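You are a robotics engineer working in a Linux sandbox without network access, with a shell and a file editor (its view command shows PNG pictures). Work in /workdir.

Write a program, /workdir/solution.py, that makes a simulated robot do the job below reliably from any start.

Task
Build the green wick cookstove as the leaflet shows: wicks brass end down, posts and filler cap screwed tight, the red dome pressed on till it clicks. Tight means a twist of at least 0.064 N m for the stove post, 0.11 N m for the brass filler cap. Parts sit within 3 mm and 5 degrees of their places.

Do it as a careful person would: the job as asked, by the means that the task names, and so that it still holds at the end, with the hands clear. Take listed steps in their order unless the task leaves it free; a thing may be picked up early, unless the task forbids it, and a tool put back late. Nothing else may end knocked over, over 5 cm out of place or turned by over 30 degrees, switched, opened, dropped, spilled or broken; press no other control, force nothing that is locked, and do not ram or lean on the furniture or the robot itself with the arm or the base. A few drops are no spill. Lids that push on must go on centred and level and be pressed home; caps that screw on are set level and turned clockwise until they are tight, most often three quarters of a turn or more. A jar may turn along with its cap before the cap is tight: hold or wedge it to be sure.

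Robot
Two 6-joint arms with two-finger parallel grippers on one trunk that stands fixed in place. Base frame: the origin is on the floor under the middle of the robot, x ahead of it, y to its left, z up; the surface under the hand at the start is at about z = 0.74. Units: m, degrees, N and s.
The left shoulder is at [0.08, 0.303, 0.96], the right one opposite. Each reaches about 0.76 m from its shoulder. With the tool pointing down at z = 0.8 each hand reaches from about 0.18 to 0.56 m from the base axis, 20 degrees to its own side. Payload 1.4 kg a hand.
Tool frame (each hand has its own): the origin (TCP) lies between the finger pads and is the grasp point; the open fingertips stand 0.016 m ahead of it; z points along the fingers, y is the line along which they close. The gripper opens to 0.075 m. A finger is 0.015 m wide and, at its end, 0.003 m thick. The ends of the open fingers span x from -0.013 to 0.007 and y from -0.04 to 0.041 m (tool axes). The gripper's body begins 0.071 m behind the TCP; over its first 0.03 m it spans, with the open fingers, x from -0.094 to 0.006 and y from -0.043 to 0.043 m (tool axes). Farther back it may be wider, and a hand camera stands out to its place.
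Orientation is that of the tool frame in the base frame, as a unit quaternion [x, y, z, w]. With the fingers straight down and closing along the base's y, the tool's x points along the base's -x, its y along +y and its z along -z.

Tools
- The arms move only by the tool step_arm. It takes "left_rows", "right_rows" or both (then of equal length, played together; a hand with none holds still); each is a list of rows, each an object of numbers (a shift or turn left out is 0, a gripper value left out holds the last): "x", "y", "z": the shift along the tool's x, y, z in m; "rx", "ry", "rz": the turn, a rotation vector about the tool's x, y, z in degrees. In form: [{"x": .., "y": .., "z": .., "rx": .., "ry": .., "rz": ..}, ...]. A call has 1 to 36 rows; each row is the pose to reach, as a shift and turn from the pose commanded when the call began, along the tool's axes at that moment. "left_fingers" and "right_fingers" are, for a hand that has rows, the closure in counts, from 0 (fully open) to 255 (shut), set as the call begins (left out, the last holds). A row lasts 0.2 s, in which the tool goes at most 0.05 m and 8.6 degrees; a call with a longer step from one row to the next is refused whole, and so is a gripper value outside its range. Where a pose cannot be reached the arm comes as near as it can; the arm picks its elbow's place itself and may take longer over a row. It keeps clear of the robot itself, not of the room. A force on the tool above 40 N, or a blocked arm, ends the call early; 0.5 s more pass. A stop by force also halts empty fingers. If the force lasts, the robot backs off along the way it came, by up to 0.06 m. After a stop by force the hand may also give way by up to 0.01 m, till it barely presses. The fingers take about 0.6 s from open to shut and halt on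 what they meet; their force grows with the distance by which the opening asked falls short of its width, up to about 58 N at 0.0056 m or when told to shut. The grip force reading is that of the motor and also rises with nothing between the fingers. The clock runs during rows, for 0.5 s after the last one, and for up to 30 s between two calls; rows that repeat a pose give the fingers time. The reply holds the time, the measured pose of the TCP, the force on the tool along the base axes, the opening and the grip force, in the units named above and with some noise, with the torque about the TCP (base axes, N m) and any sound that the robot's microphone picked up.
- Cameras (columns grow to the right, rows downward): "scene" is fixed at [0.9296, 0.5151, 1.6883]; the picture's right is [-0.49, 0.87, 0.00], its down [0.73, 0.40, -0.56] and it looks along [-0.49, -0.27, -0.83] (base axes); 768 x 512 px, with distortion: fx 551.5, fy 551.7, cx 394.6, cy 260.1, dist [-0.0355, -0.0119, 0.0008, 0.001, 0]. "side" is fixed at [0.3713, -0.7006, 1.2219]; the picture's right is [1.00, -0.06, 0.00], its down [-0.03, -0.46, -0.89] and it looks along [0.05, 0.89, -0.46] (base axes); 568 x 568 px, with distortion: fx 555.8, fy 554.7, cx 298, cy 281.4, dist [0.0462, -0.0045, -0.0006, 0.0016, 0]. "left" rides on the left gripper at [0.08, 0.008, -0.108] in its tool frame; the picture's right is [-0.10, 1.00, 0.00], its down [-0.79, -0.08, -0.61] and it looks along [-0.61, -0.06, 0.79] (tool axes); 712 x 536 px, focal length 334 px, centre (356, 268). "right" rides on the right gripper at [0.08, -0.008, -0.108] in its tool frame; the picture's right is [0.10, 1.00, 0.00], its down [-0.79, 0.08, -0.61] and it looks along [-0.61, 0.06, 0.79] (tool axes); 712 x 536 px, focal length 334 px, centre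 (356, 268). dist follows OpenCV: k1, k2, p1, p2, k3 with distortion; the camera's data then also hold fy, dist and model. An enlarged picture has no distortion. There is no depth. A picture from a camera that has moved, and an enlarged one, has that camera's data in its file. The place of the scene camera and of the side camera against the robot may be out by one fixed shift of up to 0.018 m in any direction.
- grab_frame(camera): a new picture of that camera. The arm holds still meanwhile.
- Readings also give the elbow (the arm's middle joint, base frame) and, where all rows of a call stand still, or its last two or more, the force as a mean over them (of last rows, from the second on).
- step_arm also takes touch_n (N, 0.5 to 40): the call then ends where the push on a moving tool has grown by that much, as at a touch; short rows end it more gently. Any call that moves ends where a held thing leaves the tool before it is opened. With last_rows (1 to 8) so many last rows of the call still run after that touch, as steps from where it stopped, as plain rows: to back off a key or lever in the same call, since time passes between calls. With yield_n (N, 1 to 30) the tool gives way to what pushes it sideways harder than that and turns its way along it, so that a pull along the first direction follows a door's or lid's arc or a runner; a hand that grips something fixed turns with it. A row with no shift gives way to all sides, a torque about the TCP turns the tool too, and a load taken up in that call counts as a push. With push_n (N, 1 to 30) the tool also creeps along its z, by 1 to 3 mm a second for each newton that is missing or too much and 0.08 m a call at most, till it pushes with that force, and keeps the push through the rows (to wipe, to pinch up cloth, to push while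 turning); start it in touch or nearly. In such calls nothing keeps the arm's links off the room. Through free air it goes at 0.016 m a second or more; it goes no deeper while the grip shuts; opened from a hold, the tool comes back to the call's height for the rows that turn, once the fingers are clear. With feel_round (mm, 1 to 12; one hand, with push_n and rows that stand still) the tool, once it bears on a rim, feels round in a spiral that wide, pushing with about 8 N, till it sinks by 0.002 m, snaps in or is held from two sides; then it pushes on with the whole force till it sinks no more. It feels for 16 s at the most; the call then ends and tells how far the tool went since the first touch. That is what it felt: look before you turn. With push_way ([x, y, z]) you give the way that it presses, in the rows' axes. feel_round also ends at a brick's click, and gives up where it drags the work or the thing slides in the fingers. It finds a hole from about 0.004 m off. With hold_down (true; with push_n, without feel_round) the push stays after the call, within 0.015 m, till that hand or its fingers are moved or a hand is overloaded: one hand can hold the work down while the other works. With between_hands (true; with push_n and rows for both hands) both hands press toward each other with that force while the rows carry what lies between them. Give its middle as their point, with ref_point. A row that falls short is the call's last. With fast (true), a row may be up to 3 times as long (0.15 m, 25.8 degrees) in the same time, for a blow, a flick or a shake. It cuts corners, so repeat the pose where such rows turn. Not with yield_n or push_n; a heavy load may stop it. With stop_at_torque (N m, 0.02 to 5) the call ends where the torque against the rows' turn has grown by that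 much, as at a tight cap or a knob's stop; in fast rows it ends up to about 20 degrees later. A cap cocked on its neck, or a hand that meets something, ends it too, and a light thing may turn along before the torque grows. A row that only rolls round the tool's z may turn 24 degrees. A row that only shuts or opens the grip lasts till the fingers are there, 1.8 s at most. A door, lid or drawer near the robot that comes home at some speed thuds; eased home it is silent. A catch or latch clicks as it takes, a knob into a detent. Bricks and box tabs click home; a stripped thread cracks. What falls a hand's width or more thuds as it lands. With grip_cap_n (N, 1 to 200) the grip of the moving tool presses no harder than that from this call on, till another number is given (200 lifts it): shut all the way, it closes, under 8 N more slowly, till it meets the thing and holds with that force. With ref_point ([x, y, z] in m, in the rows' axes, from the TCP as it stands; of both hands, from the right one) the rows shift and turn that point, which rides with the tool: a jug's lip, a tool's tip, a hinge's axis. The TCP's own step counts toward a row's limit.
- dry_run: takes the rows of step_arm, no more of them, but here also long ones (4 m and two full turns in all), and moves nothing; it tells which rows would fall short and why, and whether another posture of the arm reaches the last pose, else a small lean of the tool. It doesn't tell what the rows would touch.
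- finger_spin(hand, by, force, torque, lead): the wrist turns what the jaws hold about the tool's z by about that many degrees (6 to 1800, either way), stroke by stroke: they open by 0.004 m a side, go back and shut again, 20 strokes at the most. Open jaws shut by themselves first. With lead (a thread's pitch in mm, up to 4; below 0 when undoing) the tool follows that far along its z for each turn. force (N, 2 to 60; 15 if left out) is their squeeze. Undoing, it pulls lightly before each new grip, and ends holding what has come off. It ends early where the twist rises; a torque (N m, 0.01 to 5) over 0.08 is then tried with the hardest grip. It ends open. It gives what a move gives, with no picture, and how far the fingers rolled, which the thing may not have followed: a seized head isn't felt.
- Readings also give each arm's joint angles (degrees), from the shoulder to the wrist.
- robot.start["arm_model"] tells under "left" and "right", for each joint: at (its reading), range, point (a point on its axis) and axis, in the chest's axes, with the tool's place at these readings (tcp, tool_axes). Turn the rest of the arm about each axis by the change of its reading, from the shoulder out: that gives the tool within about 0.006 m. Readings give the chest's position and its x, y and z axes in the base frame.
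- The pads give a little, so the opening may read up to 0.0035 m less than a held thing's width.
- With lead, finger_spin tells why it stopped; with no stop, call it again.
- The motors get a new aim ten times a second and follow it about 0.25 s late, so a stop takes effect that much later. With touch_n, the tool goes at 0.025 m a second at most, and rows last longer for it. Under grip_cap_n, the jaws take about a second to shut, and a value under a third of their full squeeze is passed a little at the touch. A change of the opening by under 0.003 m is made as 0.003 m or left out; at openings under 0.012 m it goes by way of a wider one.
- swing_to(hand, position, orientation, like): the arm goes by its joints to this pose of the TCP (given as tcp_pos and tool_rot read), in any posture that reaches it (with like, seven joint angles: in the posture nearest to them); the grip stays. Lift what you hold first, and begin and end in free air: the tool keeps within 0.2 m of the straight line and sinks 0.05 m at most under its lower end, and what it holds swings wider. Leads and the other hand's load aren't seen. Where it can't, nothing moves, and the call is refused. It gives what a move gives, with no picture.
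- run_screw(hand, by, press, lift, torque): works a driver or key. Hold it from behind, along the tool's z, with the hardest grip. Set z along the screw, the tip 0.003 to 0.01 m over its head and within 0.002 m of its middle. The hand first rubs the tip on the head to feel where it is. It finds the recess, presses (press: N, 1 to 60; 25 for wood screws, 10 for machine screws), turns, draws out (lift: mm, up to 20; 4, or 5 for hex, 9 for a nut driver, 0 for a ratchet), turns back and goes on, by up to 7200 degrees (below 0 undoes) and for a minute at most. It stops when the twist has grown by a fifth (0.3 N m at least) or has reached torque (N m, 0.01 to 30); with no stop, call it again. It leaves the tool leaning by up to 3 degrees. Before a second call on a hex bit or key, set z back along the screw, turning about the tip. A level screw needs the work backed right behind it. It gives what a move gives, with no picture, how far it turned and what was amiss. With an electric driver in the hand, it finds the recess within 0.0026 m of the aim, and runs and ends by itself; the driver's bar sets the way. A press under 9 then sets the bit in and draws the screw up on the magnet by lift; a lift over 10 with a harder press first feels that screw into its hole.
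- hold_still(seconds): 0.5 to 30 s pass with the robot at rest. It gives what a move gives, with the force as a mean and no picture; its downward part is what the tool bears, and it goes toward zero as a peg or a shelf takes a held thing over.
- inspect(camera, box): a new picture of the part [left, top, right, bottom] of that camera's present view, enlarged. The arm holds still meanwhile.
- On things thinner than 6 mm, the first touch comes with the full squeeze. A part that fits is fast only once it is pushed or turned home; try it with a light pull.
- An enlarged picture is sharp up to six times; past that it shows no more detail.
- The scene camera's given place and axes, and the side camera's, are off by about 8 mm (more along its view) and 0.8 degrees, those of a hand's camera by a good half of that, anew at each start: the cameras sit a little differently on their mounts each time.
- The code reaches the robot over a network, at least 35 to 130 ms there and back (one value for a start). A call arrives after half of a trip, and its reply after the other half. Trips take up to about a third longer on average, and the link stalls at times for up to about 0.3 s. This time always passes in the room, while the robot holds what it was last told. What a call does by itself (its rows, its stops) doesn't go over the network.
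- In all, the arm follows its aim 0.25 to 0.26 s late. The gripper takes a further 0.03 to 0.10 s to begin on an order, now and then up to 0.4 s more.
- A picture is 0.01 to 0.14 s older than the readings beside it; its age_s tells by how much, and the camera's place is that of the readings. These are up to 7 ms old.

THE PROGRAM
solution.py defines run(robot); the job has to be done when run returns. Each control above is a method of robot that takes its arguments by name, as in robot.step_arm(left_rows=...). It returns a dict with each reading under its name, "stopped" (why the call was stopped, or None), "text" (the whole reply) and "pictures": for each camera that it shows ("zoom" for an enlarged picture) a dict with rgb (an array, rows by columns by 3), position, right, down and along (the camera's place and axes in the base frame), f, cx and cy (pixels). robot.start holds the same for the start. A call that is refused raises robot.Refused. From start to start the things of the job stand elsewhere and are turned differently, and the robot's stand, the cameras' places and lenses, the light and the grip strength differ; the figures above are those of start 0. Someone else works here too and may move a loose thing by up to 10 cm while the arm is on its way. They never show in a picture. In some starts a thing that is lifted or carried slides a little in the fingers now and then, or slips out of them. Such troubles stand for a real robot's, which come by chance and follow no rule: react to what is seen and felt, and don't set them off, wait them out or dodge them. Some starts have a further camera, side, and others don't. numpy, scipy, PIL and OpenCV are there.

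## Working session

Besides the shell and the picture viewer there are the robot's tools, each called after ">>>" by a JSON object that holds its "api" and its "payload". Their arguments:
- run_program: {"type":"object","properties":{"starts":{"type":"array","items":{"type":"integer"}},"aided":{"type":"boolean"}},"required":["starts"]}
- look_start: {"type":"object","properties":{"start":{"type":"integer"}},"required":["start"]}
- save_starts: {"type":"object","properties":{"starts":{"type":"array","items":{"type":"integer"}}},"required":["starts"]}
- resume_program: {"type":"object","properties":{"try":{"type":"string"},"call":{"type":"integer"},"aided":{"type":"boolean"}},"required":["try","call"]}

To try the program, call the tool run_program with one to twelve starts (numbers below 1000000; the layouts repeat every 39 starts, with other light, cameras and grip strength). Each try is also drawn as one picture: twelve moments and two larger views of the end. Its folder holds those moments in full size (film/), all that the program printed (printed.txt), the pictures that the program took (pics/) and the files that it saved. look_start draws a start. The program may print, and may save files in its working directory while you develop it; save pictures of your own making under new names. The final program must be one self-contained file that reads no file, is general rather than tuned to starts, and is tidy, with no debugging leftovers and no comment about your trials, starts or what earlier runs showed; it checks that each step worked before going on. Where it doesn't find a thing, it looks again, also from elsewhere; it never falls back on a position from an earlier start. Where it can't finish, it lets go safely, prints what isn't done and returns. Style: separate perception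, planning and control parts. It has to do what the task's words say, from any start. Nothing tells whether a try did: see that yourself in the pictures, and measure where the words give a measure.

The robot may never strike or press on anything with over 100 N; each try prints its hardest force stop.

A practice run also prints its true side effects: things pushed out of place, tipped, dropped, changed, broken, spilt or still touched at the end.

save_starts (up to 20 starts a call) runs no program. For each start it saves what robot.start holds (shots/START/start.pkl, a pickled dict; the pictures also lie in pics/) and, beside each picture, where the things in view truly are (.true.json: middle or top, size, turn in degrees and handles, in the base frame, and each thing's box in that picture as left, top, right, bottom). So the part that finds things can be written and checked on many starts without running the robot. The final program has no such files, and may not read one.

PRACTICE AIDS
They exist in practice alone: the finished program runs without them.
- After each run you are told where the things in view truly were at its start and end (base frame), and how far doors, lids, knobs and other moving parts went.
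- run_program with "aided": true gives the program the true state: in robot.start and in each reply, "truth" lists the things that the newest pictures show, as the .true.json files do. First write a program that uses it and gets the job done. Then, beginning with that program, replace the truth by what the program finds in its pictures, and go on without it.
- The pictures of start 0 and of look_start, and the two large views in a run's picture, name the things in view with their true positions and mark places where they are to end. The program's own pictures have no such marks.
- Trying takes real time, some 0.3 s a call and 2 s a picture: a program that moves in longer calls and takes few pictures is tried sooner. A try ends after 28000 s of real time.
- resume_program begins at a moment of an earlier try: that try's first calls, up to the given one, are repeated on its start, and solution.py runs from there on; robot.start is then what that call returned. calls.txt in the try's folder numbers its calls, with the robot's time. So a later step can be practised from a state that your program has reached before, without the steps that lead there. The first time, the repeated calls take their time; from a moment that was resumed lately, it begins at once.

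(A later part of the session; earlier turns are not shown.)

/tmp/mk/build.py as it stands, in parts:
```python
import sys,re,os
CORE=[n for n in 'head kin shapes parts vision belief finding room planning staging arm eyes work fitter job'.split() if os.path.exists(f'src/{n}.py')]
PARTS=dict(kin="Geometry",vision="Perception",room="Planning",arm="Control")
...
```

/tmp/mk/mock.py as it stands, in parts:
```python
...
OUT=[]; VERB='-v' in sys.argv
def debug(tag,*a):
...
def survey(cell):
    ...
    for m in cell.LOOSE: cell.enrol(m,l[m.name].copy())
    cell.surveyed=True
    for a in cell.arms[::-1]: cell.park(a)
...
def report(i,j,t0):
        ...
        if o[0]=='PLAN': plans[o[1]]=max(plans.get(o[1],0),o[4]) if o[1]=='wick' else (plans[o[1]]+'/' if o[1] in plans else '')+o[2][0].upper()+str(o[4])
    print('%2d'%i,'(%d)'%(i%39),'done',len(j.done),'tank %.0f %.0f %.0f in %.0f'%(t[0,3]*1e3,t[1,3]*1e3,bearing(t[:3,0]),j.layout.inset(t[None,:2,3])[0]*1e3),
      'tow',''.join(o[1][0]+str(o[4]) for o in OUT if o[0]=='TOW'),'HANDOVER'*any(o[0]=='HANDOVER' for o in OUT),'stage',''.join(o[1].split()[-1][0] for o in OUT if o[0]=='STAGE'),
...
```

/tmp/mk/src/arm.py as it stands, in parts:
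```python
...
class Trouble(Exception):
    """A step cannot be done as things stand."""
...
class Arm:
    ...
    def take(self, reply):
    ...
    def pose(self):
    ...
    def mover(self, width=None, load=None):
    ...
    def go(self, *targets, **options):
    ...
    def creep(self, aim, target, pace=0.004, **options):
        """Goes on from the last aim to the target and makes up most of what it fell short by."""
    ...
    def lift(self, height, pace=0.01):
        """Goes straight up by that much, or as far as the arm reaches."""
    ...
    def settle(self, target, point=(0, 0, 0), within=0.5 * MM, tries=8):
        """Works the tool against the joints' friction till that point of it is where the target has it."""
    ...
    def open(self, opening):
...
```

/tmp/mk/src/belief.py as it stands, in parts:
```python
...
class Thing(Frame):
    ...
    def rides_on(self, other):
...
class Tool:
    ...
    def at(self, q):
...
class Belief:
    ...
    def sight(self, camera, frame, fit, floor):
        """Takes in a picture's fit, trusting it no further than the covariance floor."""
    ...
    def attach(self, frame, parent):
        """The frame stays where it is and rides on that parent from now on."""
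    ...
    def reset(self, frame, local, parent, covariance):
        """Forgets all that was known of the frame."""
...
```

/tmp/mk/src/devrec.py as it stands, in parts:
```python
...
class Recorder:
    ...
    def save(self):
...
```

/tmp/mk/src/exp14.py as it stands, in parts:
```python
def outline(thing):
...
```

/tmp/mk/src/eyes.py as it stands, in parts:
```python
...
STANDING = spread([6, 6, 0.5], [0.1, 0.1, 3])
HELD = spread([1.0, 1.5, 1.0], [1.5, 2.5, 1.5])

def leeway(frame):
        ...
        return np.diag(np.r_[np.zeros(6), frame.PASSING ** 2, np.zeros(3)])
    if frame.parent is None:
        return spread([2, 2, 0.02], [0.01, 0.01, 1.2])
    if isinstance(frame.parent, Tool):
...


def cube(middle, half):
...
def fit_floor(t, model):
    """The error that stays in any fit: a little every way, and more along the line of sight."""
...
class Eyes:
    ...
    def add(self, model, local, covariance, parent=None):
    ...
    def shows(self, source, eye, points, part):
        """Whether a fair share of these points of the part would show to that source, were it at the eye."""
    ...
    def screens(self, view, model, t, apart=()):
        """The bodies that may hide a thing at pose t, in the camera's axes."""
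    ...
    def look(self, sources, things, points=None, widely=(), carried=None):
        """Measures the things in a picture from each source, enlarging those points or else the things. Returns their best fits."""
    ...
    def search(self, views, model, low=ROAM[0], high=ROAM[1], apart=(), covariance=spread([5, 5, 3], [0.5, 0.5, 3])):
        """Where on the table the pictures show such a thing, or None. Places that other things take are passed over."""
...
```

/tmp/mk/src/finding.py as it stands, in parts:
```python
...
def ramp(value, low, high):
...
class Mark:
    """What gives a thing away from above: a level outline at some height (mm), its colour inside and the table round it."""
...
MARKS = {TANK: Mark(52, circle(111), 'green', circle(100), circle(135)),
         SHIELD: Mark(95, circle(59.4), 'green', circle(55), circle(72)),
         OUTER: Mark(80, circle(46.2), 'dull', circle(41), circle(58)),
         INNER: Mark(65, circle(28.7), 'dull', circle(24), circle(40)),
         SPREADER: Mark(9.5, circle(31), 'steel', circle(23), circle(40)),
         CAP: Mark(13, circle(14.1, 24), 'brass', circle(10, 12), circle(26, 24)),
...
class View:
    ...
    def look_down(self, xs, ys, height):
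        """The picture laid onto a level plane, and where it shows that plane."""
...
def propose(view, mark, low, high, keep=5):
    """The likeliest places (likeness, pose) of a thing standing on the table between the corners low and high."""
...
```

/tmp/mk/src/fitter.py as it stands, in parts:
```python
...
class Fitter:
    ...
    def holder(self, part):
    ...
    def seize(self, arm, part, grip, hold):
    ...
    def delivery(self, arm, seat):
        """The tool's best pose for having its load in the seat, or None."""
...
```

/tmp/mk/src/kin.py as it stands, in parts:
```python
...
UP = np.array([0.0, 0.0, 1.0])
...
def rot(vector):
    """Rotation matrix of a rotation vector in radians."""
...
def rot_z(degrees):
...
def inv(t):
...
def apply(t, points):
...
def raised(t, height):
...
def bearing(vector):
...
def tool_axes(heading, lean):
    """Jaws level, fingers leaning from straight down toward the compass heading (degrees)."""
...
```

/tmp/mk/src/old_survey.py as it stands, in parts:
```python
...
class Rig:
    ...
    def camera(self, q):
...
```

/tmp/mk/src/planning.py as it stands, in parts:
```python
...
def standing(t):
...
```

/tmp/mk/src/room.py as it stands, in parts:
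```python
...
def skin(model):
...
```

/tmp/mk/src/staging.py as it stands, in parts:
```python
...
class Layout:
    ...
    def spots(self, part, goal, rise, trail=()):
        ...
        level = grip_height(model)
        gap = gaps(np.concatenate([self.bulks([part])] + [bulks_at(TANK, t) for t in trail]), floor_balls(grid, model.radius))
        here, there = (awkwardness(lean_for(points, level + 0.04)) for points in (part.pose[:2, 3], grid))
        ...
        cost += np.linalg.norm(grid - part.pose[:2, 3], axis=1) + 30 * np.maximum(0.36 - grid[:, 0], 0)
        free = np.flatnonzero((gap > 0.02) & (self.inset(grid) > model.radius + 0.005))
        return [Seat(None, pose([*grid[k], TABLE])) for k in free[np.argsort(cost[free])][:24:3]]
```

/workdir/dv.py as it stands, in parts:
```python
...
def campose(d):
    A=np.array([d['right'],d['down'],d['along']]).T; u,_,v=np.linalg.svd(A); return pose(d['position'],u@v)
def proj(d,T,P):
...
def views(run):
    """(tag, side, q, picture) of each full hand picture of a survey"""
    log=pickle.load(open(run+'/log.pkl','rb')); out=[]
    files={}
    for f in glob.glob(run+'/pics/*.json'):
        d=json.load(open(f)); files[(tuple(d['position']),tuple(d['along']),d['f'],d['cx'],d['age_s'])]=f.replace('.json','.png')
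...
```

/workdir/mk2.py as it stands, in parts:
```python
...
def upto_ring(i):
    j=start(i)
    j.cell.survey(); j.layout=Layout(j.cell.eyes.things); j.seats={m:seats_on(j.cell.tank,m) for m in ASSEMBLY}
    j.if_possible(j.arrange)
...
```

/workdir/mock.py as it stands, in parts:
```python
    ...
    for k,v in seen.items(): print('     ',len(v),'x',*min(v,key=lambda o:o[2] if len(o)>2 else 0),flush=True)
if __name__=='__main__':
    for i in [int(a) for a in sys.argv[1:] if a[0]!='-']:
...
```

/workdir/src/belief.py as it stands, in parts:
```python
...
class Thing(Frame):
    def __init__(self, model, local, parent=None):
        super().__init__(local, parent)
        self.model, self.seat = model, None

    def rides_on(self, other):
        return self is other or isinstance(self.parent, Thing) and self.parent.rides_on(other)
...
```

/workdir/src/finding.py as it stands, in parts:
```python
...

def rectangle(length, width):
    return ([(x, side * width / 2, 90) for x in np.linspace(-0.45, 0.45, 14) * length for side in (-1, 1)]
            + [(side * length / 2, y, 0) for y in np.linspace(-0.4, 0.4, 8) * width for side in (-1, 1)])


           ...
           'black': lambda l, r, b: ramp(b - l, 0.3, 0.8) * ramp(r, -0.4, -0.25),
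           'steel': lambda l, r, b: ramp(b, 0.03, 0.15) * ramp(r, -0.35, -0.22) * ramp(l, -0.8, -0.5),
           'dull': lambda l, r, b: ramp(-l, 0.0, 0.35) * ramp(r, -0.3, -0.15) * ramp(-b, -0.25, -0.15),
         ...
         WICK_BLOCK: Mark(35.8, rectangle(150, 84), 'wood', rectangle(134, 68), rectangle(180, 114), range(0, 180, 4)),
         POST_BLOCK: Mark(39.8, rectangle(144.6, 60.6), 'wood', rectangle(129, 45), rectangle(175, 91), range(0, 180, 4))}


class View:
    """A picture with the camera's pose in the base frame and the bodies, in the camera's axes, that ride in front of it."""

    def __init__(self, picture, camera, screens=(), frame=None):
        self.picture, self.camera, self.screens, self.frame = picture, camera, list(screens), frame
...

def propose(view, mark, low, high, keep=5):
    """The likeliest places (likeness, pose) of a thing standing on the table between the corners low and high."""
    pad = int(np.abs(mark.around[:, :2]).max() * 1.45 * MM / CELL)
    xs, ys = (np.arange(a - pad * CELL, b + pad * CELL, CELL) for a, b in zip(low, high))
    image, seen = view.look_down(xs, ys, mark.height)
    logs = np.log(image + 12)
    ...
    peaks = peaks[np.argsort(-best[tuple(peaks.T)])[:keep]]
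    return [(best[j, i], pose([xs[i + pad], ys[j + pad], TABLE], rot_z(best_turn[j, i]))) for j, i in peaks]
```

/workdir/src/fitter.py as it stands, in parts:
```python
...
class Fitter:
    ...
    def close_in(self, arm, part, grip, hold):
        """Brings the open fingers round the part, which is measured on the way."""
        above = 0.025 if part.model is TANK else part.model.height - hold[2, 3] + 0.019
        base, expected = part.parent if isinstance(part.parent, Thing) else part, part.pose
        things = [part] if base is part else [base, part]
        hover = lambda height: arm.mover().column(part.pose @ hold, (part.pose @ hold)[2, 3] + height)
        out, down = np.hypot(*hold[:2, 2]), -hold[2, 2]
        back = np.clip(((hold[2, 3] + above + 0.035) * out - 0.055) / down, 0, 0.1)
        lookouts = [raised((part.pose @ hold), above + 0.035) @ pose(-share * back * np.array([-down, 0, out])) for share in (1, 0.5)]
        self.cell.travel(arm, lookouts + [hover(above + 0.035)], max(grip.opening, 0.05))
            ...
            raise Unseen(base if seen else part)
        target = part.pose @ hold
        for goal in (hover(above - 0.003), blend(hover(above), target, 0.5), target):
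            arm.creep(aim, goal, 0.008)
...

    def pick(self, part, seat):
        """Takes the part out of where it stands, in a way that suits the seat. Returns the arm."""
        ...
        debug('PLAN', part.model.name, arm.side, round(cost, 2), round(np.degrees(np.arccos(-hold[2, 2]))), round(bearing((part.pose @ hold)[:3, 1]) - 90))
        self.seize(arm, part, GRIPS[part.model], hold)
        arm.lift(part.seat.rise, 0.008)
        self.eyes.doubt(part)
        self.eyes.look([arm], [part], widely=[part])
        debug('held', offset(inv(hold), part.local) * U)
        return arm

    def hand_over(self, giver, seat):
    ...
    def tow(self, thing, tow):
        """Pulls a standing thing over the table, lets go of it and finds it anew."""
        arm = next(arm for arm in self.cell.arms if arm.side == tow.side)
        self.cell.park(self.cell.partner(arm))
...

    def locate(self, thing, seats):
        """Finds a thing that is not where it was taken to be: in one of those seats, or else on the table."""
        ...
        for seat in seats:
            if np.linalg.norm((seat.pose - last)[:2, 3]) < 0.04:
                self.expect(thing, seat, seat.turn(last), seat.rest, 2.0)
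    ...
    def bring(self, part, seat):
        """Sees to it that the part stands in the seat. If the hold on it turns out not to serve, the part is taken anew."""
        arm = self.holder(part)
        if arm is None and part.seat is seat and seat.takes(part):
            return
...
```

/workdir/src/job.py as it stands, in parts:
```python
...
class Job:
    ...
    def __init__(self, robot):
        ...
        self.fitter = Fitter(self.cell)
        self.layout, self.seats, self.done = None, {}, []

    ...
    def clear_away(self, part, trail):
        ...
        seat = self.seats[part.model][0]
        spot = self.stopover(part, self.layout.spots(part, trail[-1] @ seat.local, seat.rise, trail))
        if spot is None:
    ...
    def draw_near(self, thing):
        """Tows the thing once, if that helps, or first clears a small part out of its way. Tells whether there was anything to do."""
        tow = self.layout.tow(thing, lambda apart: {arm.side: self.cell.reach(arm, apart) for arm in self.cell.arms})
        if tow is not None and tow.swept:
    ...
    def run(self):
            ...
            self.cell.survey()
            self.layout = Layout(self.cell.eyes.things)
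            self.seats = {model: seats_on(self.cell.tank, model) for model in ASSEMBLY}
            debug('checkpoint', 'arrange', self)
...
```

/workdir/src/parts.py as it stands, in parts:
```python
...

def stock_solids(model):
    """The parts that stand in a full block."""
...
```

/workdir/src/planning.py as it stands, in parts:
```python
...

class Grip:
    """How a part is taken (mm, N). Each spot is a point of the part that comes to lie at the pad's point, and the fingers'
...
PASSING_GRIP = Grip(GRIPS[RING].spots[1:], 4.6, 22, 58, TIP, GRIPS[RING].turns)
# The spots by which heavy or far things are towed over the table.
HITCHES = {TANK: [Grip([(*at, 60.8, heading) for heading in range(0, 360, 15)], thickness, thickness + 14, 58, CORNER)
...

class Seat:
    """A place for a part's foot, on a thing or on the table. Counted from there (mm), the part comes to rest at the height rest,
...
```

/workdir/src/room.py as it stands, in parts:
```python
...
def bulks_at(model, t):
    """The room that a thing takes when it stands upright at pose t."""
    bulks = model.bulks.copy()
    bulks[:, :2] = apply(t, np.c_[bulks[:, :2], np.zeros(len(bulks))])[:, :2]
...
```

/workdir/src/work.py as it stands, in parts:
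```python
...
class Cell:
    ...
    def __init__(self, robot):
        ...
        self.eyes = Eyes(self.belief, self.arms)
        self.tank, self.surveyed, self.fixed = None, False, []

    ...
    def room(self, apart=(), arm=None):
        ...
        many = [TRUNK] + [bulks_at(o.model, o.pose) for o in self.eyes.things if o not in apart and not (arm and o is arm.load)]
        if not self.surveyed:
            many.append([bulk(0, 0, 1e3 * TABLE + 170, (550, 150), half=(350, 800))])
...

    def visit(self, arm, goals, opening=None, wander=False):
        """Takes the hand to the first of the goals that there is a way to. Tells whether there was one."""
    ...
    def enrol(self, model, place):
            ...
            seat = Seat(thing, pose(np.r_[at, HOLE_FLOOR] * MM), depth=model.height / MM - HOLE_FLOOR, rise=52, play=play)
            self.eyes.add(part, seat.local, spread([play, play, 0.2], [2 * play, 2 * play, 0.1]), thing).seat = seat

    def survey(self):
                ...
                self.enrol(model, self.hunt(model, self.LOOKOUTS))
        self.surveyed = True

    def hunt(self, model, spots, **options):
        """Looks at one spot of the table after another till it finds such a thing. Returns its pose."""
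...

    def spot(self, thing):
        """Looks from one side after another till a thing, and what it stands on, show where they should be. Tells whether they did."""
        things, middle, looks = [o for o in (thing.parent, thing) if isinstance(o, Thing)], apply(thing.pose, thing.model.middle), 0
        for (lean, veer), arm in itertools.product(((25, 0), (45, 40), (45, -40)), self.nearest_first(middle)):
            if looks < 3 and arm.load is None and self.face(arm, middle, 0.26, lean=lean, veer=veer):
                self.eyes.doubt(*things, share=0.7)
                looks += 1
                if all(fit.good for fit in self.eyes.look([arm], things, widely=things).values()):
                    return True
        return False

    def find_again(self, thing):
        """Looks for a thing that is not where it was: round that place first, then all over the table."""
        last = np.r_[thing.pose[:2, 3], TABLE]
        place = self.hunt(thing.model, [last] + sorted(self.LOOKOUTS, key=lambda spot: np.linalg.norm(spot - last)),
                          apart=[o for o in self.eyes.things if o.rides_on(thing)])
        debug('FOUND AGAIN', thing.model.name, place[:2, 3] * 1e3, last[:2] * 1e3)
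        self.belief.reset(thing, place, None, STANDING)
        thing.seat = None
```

>>> {"api": "run_program", "payload": {"starts": [4,19], "aided": true}}

```text
start 4: the program ran to its end; ended at 262 s after 189 calls; force stops 0; side effects: ks post2 on the floor; picture: runs/038_start4/film.png
truly, at the start (base frame, m): green stove tank middle [0.535, 0.05, 0.792], turned -90.0 degrees; stove wick middle [0.372, 0.344, 0.783], turned -73.0 degrees; stove wick middle [0.382, 0.31, 0.783], turned -73.0 degrees; stove wick middle [0.393, 0.275, 0.783], turned -73.0 degrees; stove wick middle [0.403, 0.241, 0.783], turned -73.0 degrees; stove wick middle [0.41, 0.356, 0.783], turned -73.0 degrees; stove wick middle [0.421, 0.321, 0.783], turned -73.0 degrees; stove wick middle [0.431, 0.287, 0.783], turned -73.0 degrees; stove wick middle [0.442, 0.252, 0.783], turned -73.0 degrees; inner burner sleeve middle [0.416, 0.457, 0.772], turned 171.0 degrees; outer burner sleeve middle [0.531, 0.533, 0.78], turned 160.0 degrees; green heat shield middle [0.577, 0.25, 0.787], turned -79.0 degrees; flame spreader middle [0.371, 0.069, 0.754], turned 83.0 degrees; black pot ring middle [0.643, -0.263, 0.752], turned 174.0 degrees; stove post middle [0.411, -0.227, 0.826], turned -88.0 degrees; stove post middle [0.412, -0.272, 0.826], turned -88.0 degrees
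truly, at the end (base frame, m): green stove tank middle [0.535, 0.05, 0.792], turned -90.0 degrees; stove wick middle [0.37, 0.345, 0.783], turned -58.0 degrees; stove wick middle [0.384, 0.338, 0.78], turned 172.0 degrees; stove wick middle [0.392, 0.276, 0.783], turned -88.0 degrees; stove wick middle [0.403, 0.241, 0.783], turned -58.0 degrees; stove wick middle [0.41, 0.356, 0.783], turned -73.0 degrees; stove wick middle [0.421, 0.321, 0.783], turned -73.0 degrees; stove wick middle [0.431, 0.287, 0.783], turned -73.0 degrees; stove wick middle [0.442, 0.252, 0.783], turned -73.0 degrees; inner burner sleeve middle [0.416, 0.457, 0.772], turned 171.0 degrees; outer burner sleeve middle [0.531, 0.533, 0.78], turned 160.0 degrees; green heat shield middle [0.577, 0.25, 0.787], turned -79.0 degrees; flame spreader middle [0.369, 0.072, 0.754], turned 83.0 degrees; black pot ring middle [0.643, -0.263, 0.752], turned 174.0 degrees; stove post middle [0.411, -0.227, 0.826], turned -88.0 degrees; stove post middle [0.152, -0.307, 0.007], turned 31.0 degrees

start 19: the program ran to its end; ended at 276 s after 187 calls; force stops 0; side effects: none; picture: runs/038_start19/film.png
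truly, at the start (base frame, m): green stove tank middle [0.563, 0.014, 0.792], turned -95.0 degrees; stove wick middle [0.39, 0.318, 0.783], turned -73.0 degrees; stove wick middle [0.4, 0.283, 0.783], turned -73.0 degrees; stove wick middle [0.411, 0.249, 0.783], turned -73.0 degrees; stove wick middle [0.421, 0.215, 0.783], turned -73.0 degrees; stove wick middle [0.428, 0.33, 0.783], turned -73.0 degrees; stove wick middle [0.438, 0.295, 0.783], turned -73.0 degrees; stove wick middle [0.449, 0.261, 0.783], turned -73.0 degrees; stove wick middle [0.46, 0.226, 0.783], turned -73.0 degrees; inner burner sleeve middle [0.446, 0.545, 0.772], turned 104.0 degrees; outer burner sleeve middle [0.49, 0.426, 0.78], turned 79.0 degrees; green heat shield middle [0.647, 0.246, 0.787], turned -89.0 degrees; flame spreader middle [0.376, 0.087, 0.754], turned -104.0 degrees; black pot ring middle [0.658, -0.232, 0.752], turned -91.0 degrees; stove post middle [0.367, -0.19, 0.826], turned -86.0 degrees; stove post middle [0.37, -0.234, 0.826], turned -86.0 degrees
truly, at the end (base frame, m): green stove tank middle [0.563, 0.014, 0.792], turned -95.0 degrees; stove wick middle [0.39, 0.318, 0.783], turned -88.0 degrees; stove wick middle [0.4, 0.283, 0.783], turned -99.0 degrees; stove wick middle [0.41, 0.248, 0.783], turned -36.0 degrees; stove wick middle [0.421, 0.215, 0.783], turned -73.0 degrees; stove wick middle [0.422, 0.346, 0.8], turned -54.0 degrees; stove wick middle [0.438, 0.295, 0.783], turned -73.0 degrees; stove wick middle [0.449, 0.261, 0.783], turned -73.0 degrees; stove wick middle [0.459, 0.226, 0.783], turned -73.0 degrees; inner burner sleeve middle [0.446, 0.545, 0.772], turned 104.0 degrees; outer burner sleeve middle [0.49, 0.426, 0.78], turned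 79.0 degrees; green heat shield middle [0.647, 0.246, 0.787], turned -89.0 degrees; flame spreader middle [0.38, 0.084, 0.754], turned -104.0 degrees; black pot ring middle [0.658, -0.232, 0.752], turned -91.0 degrees; stove post middle [0.367, -0.189, 0.826], turned -87.0 degrees; stove post middle [0.37, -0.234, 0.826], turned -86.0 degrees
```

```bash
cd /workdir; cat > fl.py <<'E'
from dv import *
def fallen(run):
    log=pickle.load(open(run+'/log.pkl','rb')); files={}; out=[]
    for f in glob.glob(run+'/pics/*.json'):
        d=json.load(open(f)); files[(tuple(d['position']),tuple(d['along']),d['f'],d['cx'],d['age_s'])]=f.replace('.json','.png')
    for n,k,r,p in log:
        if p:
            d=list(p.values())[0]; f=files.get((tuple(d['position']),tuple(d['along']),d['f'],d['cx'],d['age_s']))
        if n=='note' and k=='fallen': out.append(dict(r,file=f))
    return out
if __name__=='__main__':
    ims=[]
    for run in sys.argv[1:]:
        for o in fallen(run):
            p=Picture(loadpic(o['file'])); u=p.pixels(apply(inv(o['camera']),np.r_[o['last'][:2,3],.75])).astype(int)
            im=np.pad(p.rgb,((200,200),(200,200),(0,0)))[u[1]+110:u[1]+290,u[0]+100:u[0]+300].copy()
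            cv2.putText(im,'%d %s'%(o['n'],o['side'][0]),(2,12),0,.45,(255,255,0)); ims.append(im)
    w=8; ims+=[0*ims[0]]*(-len(ims)%w)
    Image.fromarray(np.vstack([np.hstack(ims[i:i+w]) for i in range(0,len(ims),w)])).save('v/m.png')
E
python fl.py runs/038_start4 runs/038_start19; grep -h "DROPPED\|FAILED" runs/038*/dev.txt
```

```text
DROPPED red dome [ 0.39 -0.09  0.78] []
DROPPED filler cap [ 0.45 -0.16  0.78] []
DROPPED wick [0.39 0.32 0.81] []
DROPPED wick [0.4  0.28 0.81] []
DROPPED flame spreader [0.38 0.09 0.78] []
DROPPED wick [0.41 0.25 0.81] []
DROPPED wick [0.43 0.32 0.81] []
DROPPED post [ 0.38 -0.28  0.81] []
DROPPED red dome [ 0.56 -0.1   0.78] []
DROPPED filler cap [ 0.46 -0.14  0.78] []
DROPPED wick [0.38 0.35 0.81] []
DROPPED wick [0.39 0.3  0.81] []
DROPPED flame spreader [0.37 0.07 0.78] []
DROPPED wick [0.4  0.27 0.81] []
DROPPED wick [0.4  0.24 0.81] []
DROPPED post [ 0.42 -0.27  0.81] []
```

View /workdir/v/m.png

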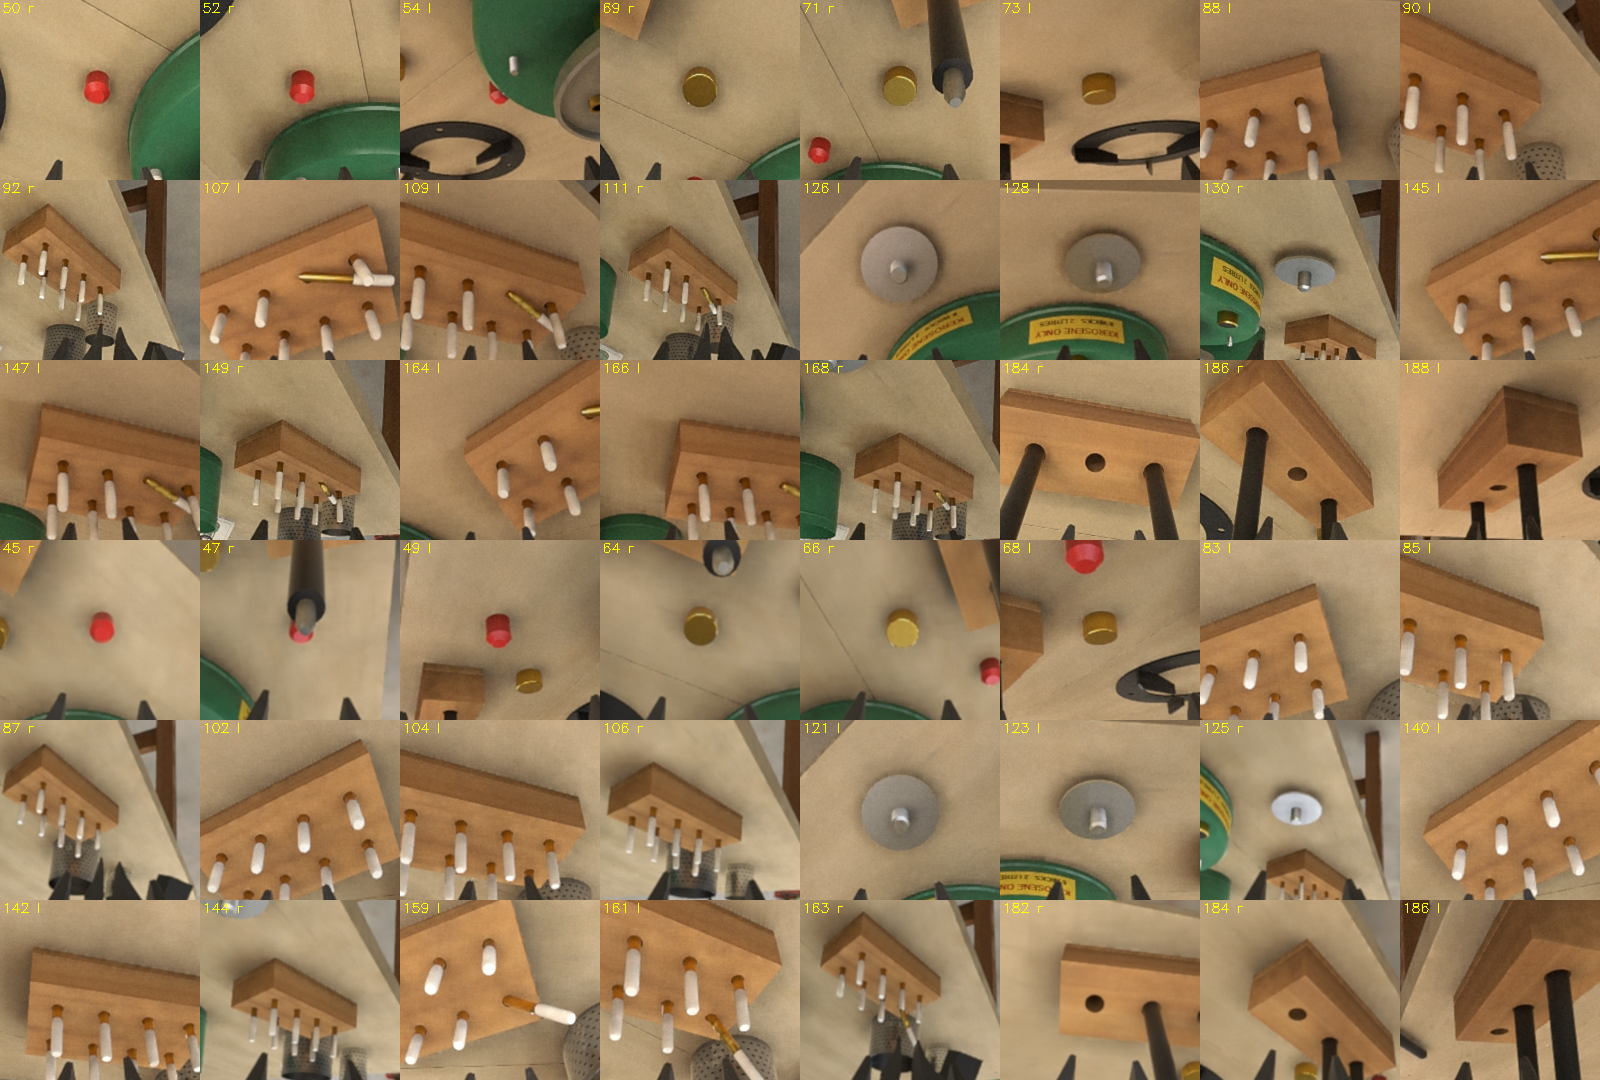

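```bash
cd /workdir && cat > /tmp/e1.py <<'E'
from ed import *
# --- belief
sub('belief','''        self.model, self.seat = model, None

''','''        self.model, self.seat, self.home = model, None, None

    @property
    def fallen(self):
        return self.parent is None and self.pose[2, 2] < 0.9

''')
# --- parts
sub('parts','''def stock_solids(model):''','''def tipped(model, spot, heading, tilt=90):
    """The pose of a part that has its middle over the spot and rests on the spot's level, tilted toward the heading."""
    axes = rot_z(heading) @ rot([0, np.radians(tilt), 0])
    return pose(spot - axes @ model.middle * [1, 1, 0] + model.radius * np.sin(np.radians(tilt)) * UP, axes)


def stock_solids(model):''')
# --- finding
sub('finding','''def rectangle(length, width):
    return ([(x, side * width / 2, 90) for x in np.linspace(-0.45, 0.45, 14) * length for side in (-1, 1)]
            + [(side * length / 2, y, 0) for y in np.linspace(-0.4, 0.4, 8) * width for side in (-1, 1)])
''','''def sides(length, width):
    return [(x, side * width / 2, 90) for x in np.linspace(-0.45, 0.45, 14) * length for side in (-1, 1)]


def rectangle(length, width):
    return sides(length, width) + [(side * length / 2, y, 0) for y in np.linspace(-0.4, 0.4, 8) * width for side in (-1, 1)]
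''')
sub('finding','''           'steel':''','''           'white': lambda l, r, b: ramp(b, 0.03, 0.15) * ramp(l, -0.4, -0.1),
           'steel':''')
sub('finding','''rectangle(175, 91), range(0, 180, 4))}
''','''rectangle(175, 91), range(0, 180, 4))}
# The marks of parts that lie on their sides, and the heights (mm) of the tops that a dropped part may land on.
FALLEN_MARKS = {DOME: MARKS[DOME], CAP: MARKS[CAP],
                WICK: Mark(3.9, sides(70, 7.6), 'white', [(x, 0, 0) for x in range(8, 34, 5)], sides(70, 24), range(0, 360, 6)),
                POST: Mark(7, sides(150, 14), 'black', sides(145, 4), sides(150, 36), range(0, 180, 3))}
LEVELS = (0, WICK_BLOCK.height / MM, POST_BLOCK.height / MM, 56, 101)
''')
sub('finding','''def propose(view, mark, low, high, keep=5):
    """The likeliest places (likeness, pose) of a thing standing on the table between the corners low and high."""''','''def propose(view, mark, low, high, keep=5, level=0.0):
    """The likeliest places (likeness, pose) of a thing on the table, or on a top at that level, between the corners low and high."""''')
sub('finding','view.look_down(xs, ys, mark.height)','view.look_down(xs, ys, level + mark.height)')
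sub('finding','ys[j + pad], TABLE], rot_z','ys[j + pad], TABLE + level], rot_z')
# --- room
sub('room','''    """The room that a thing takes when it stands upright at pose t."""
''','''    """The room that a thing takes at pose t."""
    if t[2, 2] < 0.9:
        (x, y, z), axis, radius = apply(t, model.middle) / MM, t[:3, :3] @ model.middle / MM, model.radius / MM
        return bulk(radius, z - abs(axis[2]) - radius, z + abs(axis[2]) + radius, (x, y), half=(np.hypot(*axis[:2]), 0), turn=bearing(axis))[None]
''')
# --- planning
sub('planning','''class Grip:''','''def rolled(t):
    """The pose of a fallen part, turned about its own axis till its y axis is level."""
    return pose(t[:3, 3], rot_z(bearing(t[:3, 2])) @ rot([0, np.arccos(t[2, 2]), 0]))


class Grip:''')
sub('planning','''# The spots by which heavy''','''# How far from its foot (mm) a fallen part may be taken.
SCOOPS = {DOME: (11,), CAP: (9,), WICK: (62, 52, 42, 22), POST: (125, 100, 70, 40)}
# The spots by which heavy''')
sub('planning','''class Seat:''','''def scoops(model, ways, leans):
    """Holds on a lying part with the fingertips just clear of what it lies on. They lean toward its top (way 0) or foot (180)."""
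    rest = tipped(model, np.zeros(3), 0)
    for height, way, lean in itertools.product(SCOOPS[model], ways, leans):
        t = pose(apply(rest, height * MM * UP), tool_axes(way, lean)) @ pose(-MM * np.array(TIP))
        tips = finger_balls(0)[finger_balls(0)[:, 2] > 0.015, :3]
        yield inv(rest) @ raised(t, max(0.0, 1.3 * MM - apply(t, tips)[:, 2].min()))


class Seat:''')
# --- staging
sub('staging','''        gap = gaps(np.concatenate([self.bulks([part])] + [bulks_at(TANK, t) for t in trail]), floor_balls(grid, model.radius))''',
'''        radius = max(model.radius, part.fallen * model.height / 2)
        gap = gaps(np.concatenate([self.bulks([part])] + [bulks_at(TANK, t) for t in trail]), floor_balls(grid, radius))''')
sub('staging','(self.inset(grid) > model.radius + 0.005)','(self.inset(grid) > radius + 0.005)')
open('src/staging.py','a').write('''

class Righting:
    """Plans how a fallen part is stood up: a long one in one of the seats, a squat one by letting it tip onto its foot.
    A move consists of its cost, the arm's side, the hold, and a seat or else the tool's pose for letting go."""
    HEADINGS = range(0, 360, 15)

    def __init__(self, part, seats, spots, reaches):
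        self.model, self.grip, self.reaches = part.model, GRIPS[part.model], reaches
        self.start, self.spots = rolled(part.pose), [spot.pose[:3, 3] for spot in spots]
        ends = (self.end(side, hold, seats) for side in reaches for hold in scoops(self.model, [0], range(-60, -9, 5)))
        self.ends = [end for end in ends if end[0] < np.inf]

    def best(self, side, hold, places):
        return self.reaches[side].best([place @ hold for place in places], 0.03, self.grip.opening)

    def end(self, side, hold, seats):
        """The cheapest move that stands the part up with that hold."""
        if self.model in Layout.SMALL:
            options = [(cost + tilt / 15, t) for tilt in (10, 20, 30) for cost, t in
                       [self.best(side, hold, [tipped(self.model, spot + 0.002 * UP, heading, tilt) for spot in self.spots[:5] for heading in self.HEADINGS])]]
        else:
            options = [(self.reaches[side].at(seat.pose, hold, self.grip, seat.rise)[0], seat) for seat in seats]
        cost, goal = min(options, key=lambda option: option[0])
        return cost, side, hold, goal

    def direct(self, place):
        """The cheapest move that stands the part up when it lies at that place."""
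        moves = ((cost + self.best(side, hold, [place])[0], side, hold, goal) for cost, side, hold, goal in self.ends)
        return min(moves, key=lambda move: move[0], default=(np.inf,))

    def relays(self):
        """The moves that lay the part down where it can be stood up from."""
        takes = sorted(((self.best(side, hold, [self.start])[0], side, hold) for side in self.reaches
                        for hold in scoops(self.model, [0, 180], range(-30, 61, 6))), key=lambda take: take[0])
        for bed in (tipped(self.model, spot, heading) for spot in self.spots for heading in self.HEADINGS[::2]):
            onward = self.direct(bed)[0]
            for cost, side, hold in takes[:10] if onward < np.inf else ():
                yield onward + cost + self.best(side, hold, [bed])[0], side, hold, bed @ hold

    def move(self):
        """The next move. Its cost is infinite if there is none."""
        direct = self.direct(self.start)
        return direct if direct[0] < 8 else min([direct, *self.relays()], key=lambda move: move[0])
''')
# --- eyes
sub('eyes','''HELD = spread''','''LYING = spread(4, [8, 8, 0.1])
HELD = spread''')
sub('eyes','''    if frame.parent is None:
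''','''    if frame.fallen:
        return LYING / 9
    if frame.parent is None:
''')
open('src/eyes.py','a').write('''
    def search_dropped(self, view, part, low, high):
        """The poses at which the picture may show a dropped part, on the table or on another thing, the likeliest first."""
        model, others = part.model, [o for o in self.things if o is not part]
        taken, bodies, rated = Room(bulks_at(o.model, o.pose) for o in others), [(o.model.solids, o.pose) for o in others], []
        for level in LEVELS:
            for likeness, base in propose(view, FALLEN_MARKS[model], low, high, 12, level * MM):
                t = base if model in MARKS else tipped(model, base[:3, 3], bearing(base[:3, 0]))
                axis = apply(t, np.linspace(0.2, 1.8, 9)[:, None] * model.middle)
                if (likeness > 0.08 and taken.clearance(np.r_[base[:3, 3] - 0.003 * UP, 0][None]) <= 0 < taken.clearance(np.c_[axis, np.zeros(9)])
                        and np.mean(hidden_by(bodies, view.camera[:3, 3], axis)) < 0.6):
                    fit = match(view.picture, model.solids, inv(view.camera) @ t, spread(4, [3, 3, 0.1]), self.screens(view, model, t, [part]))
                    rated += [(fit.score * likeness ** 0.5, t)] * (fit.score > FAIR_FIT and fit.count > 8)
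        debug('dropped', model.name, [(round(m, 2), t[:3, 3]) for m, t in sorted(rated, key=lambda offer: -offer[0])])
        return [t for merit, t in sorted(rated, key=lambda offer: -offer[0]) if merit > 0.2]

    def make_out(self, arm, part):
        """Tells from a close look how a dropped part rests: upright, or on its side and which way round. Tells whether it showed."""
        model, middle = part.model, apply(part.pose, part.model.middle)
        view, spot = self.view(arm, cube(middle, model.height / 2 + 0.02)), np.r_[middle[:2], outline(part)[:, 2].min()]
        ways = range(0, 360, 30) if model in MARKS else bearing(part.pose[:3, 2]) + np.array([0, 180])
        options = [(tipped(model, spot, way), LYING) for way in ways] + [(pose(spot), STANDING)] * (model in MARKS)
        fits = [(match(view.picture, model.solids, inv(view.camera) @ t, doubt + spread(3, 0), self.screens(view, model, t, [part])), t, doubt)
                for t, doubt in options]
        fit, t, doubt = max(fits, key=lambda option: option[0].score + np.nan_to_num(option[0].ends) / 3 + 0.05 * (option[2] is STANDING))
        debug('MADE OUT', model.name, np.array([option[0].score for option in fits]), np.array([option[0].ends for option in fits]))
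        self.belief.reset(part, t, None, 2 * doubt)
        debug('observe', part, view, fit)
        if fit.score > GOOD_FIT:
            self.belief.sight(view.frame, part, fit, fit_floor(fit.pose, model))
        return fit.score > GOOD_FIT
''')
# --- work
sub('work','self.tank, self.surveyed, self.fixed = None, False, []','self.tank, self.layout, self.fixed = None, None, []')
sub('work','if not self.surveyed:','if self.layout is None:')
sub('work','        self.surveyed = True\n','        self.layout = Layout(self.eyes.things)\n')
sub('work','''    def visit(self''','''    def reaches(self, apart):
        return {arm.side: self.reach(arm, apart) for arm in self.arms}

    def arm(self, side):
        return self.arms[side == 'right']

    def visit(self''')
sub('work','''            self.eyes.add(part, seat.local, spread([play, play, 0.2], [2 * play, 2 * play, 0.1]), thing).seat = seat''',
'''            stock = self.eyes.add(part, seat.local, spread([play, play, 0.2], [2 * play, 2 * play, 0.1]), thing)
            stock.seat = stock.home = seat''')
swap('work','    def hunt(self','    def spot(self','''    def scan(self, spots):
        """Pictures of one spot of the table after another, each with the corners of the stretch that it shows."""
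        for spot in spots:
            for arm in self.nearest_first(spot):
                if self.face(arm, spot, 0.38, lean=20) or self.park(self.partner(arm)) and self.face(arm, spot, 0.38, lean=20):
                    yield self.eyes.view(arm), spot[:2] - 0.22, spot[:2] + 0.22

    def hunt(self, model, spots, **options):
        """Looks round those spots till it finds such a thing standing. Returns its pose."""
        for view, low, high in self.scan(spots):
            place = self.eyes.search([view], model, low, high, **options)
            if place is not None:
                return place
        raise Trouble(f'the {model.name} is not to be seen')

    def viewpoints(self, thing, most=3):
        """Brings an empty hand's camera to one side of the thing after another. Yields that arm."""
        middle = apply(thing.pose, thing.model.middle)
        wishes = itertools.product(((25, 0), (45, 40), (45, -40)), self.nearest_first(middle))
        return itertools.islice((arm for (lean, veer), arm in wishes if arm.load is None and self.face(arm, middle, 0.26, lean=lean, veer=veer)), most)

''')
swap('work','    def spot(self',None,'''    def spot(self, thing):
        """Looks from one side after another till a thing, and what it stands on, show where they should be. Tells whether they did."""
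        things = [o for o in (thing.parent, thing) if isinstance(o, Thing)]
        for arm in self.viewpoints(thing):
            self.eyes.doubt(*things, share=0.7)
            if all(fit.good for fit in self.eyes.look([arm], things, widely=things).values()):
                return True
        return False

    def confirm(self, part, place):
        """Whether close looks from two sides agree on how a dropped part rests at that place."""
        self.belief.reset(part, place, None, LYING)
        made_out = False
        for arm in self.viewpoints(part, 4):
            if made_out and self.eyes.look([arm], [part])[part].score > GOOD_FIT + 0.1:
                return True
            if made_out:
                self.belief.reset(part, place, None, LYING)
            made_out = self.eyes.make_out(arm, part)
        return False

    def find_again(self, thing):
        """Looks for a thing that is not where it was: round that place first, then all over the table."""
        last, thing.seat = np.r_[thing.pose[:2, 3], TABLE], None
        spots = [last] + sorted(self.LOOKOUTS, key=lambda spot: np.linalg.norm(spot - last))
        if thing.model in FALLEN_MARKS:
            places = (t for view, low, high in self.scan(spots) for t in self.eyes.search_dropped(view, thing, low, high)[:2])
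            if not any(self.confirm(thing, place) for place in itertools.islice(places, 8)):
                raise Trouble(f'the {thing.model.name} is not to be seen')
        else:
            self.belief.reset(thing, self.hunt(thing.model, spots, apart=[o for o in self.eyes.things if o.rides_on(thing)]), None, STANDING)
        debug('FOUND AGAIN', thing.model.name, thing.pose[:3, 3] * 1e3, thing.pose[:3, 2], last[:2] * 1e3)
''')
# --- fitter
sub('fitter','''        above = 0.025 if part.model is TANK else part.model.height - hold[2, 3] + 0.019
        base, expected = part.parent if isinstance(part.parent, Thing) else part, part.pose
''','''        base, expected, target = part.parent if isinstance(part.parent, Thing) else part, part.pose, part.pose @ hold
        above = 0.025 if part.model is TANK else outline(part)[:, 2].max() - target[2, 3] + 0.019
''')
sub('fitter','''        out, down = np.hypot(*hold[:2, 2]), -hold[2, 2]
        back = np.clip(((hold[2, 3] + above + 0.035) * out - 0.055) / down, 0, 0.1)
        lookouts = [raised((part.pose @ hold), above + 0.035) @''','''        out, down = -target[2, 0], -target[2, 2]
        back = np.clip(((target[2, 3] - expected[2, 3] + above + 0.035) * out - 0.055) / down, 0, 0.1)
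        lookouts = [raised(target, above + 0.035) @''')
sub('fitter','''        target = part.pose @ hold
        for goal in''','''        target = raised(part.pose @ hold, -1.5 * MM * part.fallen)
        for goal in''')
sub('fitter','''        self.seize(arm, part, GRIPS[part.model], hold)
        arm.lift(part.seat.rise, 0.008)
        self.eyes.doubt(part)
        self.eyes.look([arm], [part], widely=[part])
        debug('held', offset(inv(hold), part.local) * U)
        return arm
''','''        self.take(arm, part, hold)
        return arm
''')
sub('fitter','''    def pick(self''','''    def take(self, arm, part, hold):
        """Grips the part, lifts it clear and measures how it sits in the fingers."""
        self.seize(arm, part, GRIPS[part.model], hold)
        arm.lift(part.seat.rise, 0.008)
        self.eyes.doubt(part)
        self.eyes.look([arm], [part], widely=[part])
        debug('held', offset(inv(hold), part.local) * U)

    def pick(self''')
sub('fitter','arm = next(arm for arm in self.cell.arms if arm.side == tow.side)','arm = self.cell.arm(tow.side)')
sub('fitter','''    def locate(self''','''    def set_down(self, arm, t):
        """Lets go of the load on the table, with the tool at about that pose, and sees how the part comes to rest."""
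        part = arm.load
        t = raised(t, TABLE + MM - apply(t @ part.local, skin(part.model)[:, :3])[:, 2].min())
        self.cell.travel(arm, [arm.mover().column(t, t[2, 3] + 0.04)])
        arm.creep(arm.pose, t, 0.008)
        arm.settle(t, within=MM, tries=3)
        self.belief.attach(part, None)
        arm.open(GRIPS[part.model].opening)
        arm.lift(0.06)
        self.cell.find_again(part)

    def stand_up(self, part, seat):
        """Stands a fallen part up on the table, in its block or in the seat. It may have to be laid down elsewhere first."""
        for _ in range(3):
            spots = self.cell.layout.spots(part, seat.pose, seat.rise)
            cost, *move = Righting(part, [seat, part.home], spots, self.cell.reaches([part])).move()
            if cost == np.inf:
                break
            side, hold, goal = move
            arm, hold, taken = self.cell.arm(side), inv(part.pose) @ rolled(part.pose) @ hold, rolled(part.pose) @ hold
            debug('RIGHTING', part.model.name, side, round(cost, 1), taken[:3, 3], 'lean', round(np.degrees(np.arcsin(-taken[2, 0]))), 'seat' if isinstance(goal, Seat) else (goal[:3, 3], round(np.degrees(np.arcsin(-goal[2, 0])))))
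            self.cell.park(self.cell.partner(arm))
            self.take(arm, part, hold)
            if not isinstance(goal, Seat):
                self.set_down(arm, goal)
            elif self.delivery(arm, goal) is not None:
                self.place(arm, goal)
            if not part.fallen:
                return
        raise Trouble(f'the {part.model.name} has fallen over and cannot be stood up')

    def locate(self''')
sub('fitter',"if np.linalg.norm((seat.pose - last)[:2, 3]) < 0.04:","if np.linalg.norm((seat.pose - last)[:2, 3]) < 0.1:")
sub('fitter','''        arm = self.holder(part)
        if arm is None and part.seat is seat''','''        if part.fallen:
            self.stand_up(part, seat)
        arm = self.holder(part)
        if arm is None and part.seat is seat''')
# --- job
sub('job','self.layout, self.seats, self.done = None, {}, []','self.seats, self.done = {}, []')
sub('job','            self.layout = Layout(self.cell.eyes.things)\n','')
sub('job','self.layout.tow(thing, lambda apart: {arm.side: self.cell.reach(arm, apart) for arm in self.cell.arms})','self.layout.tow(thing, self.cell.reaches)')
sub('job','self.layout.','self.cell.layout.',0)
E
python /tmp/e1.py && sed -i 's/cell.surveyed=True/cell.layout=Layout(cell.eyes.things)/; s/j.layout.inset/j.cell.layout.inset/' mock.py && sed -i 's/j.layout=Layout(j.cell.eyes.things); //' mk2.py && python build.py devrec exp0
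```

```text
2802 solution.py
```

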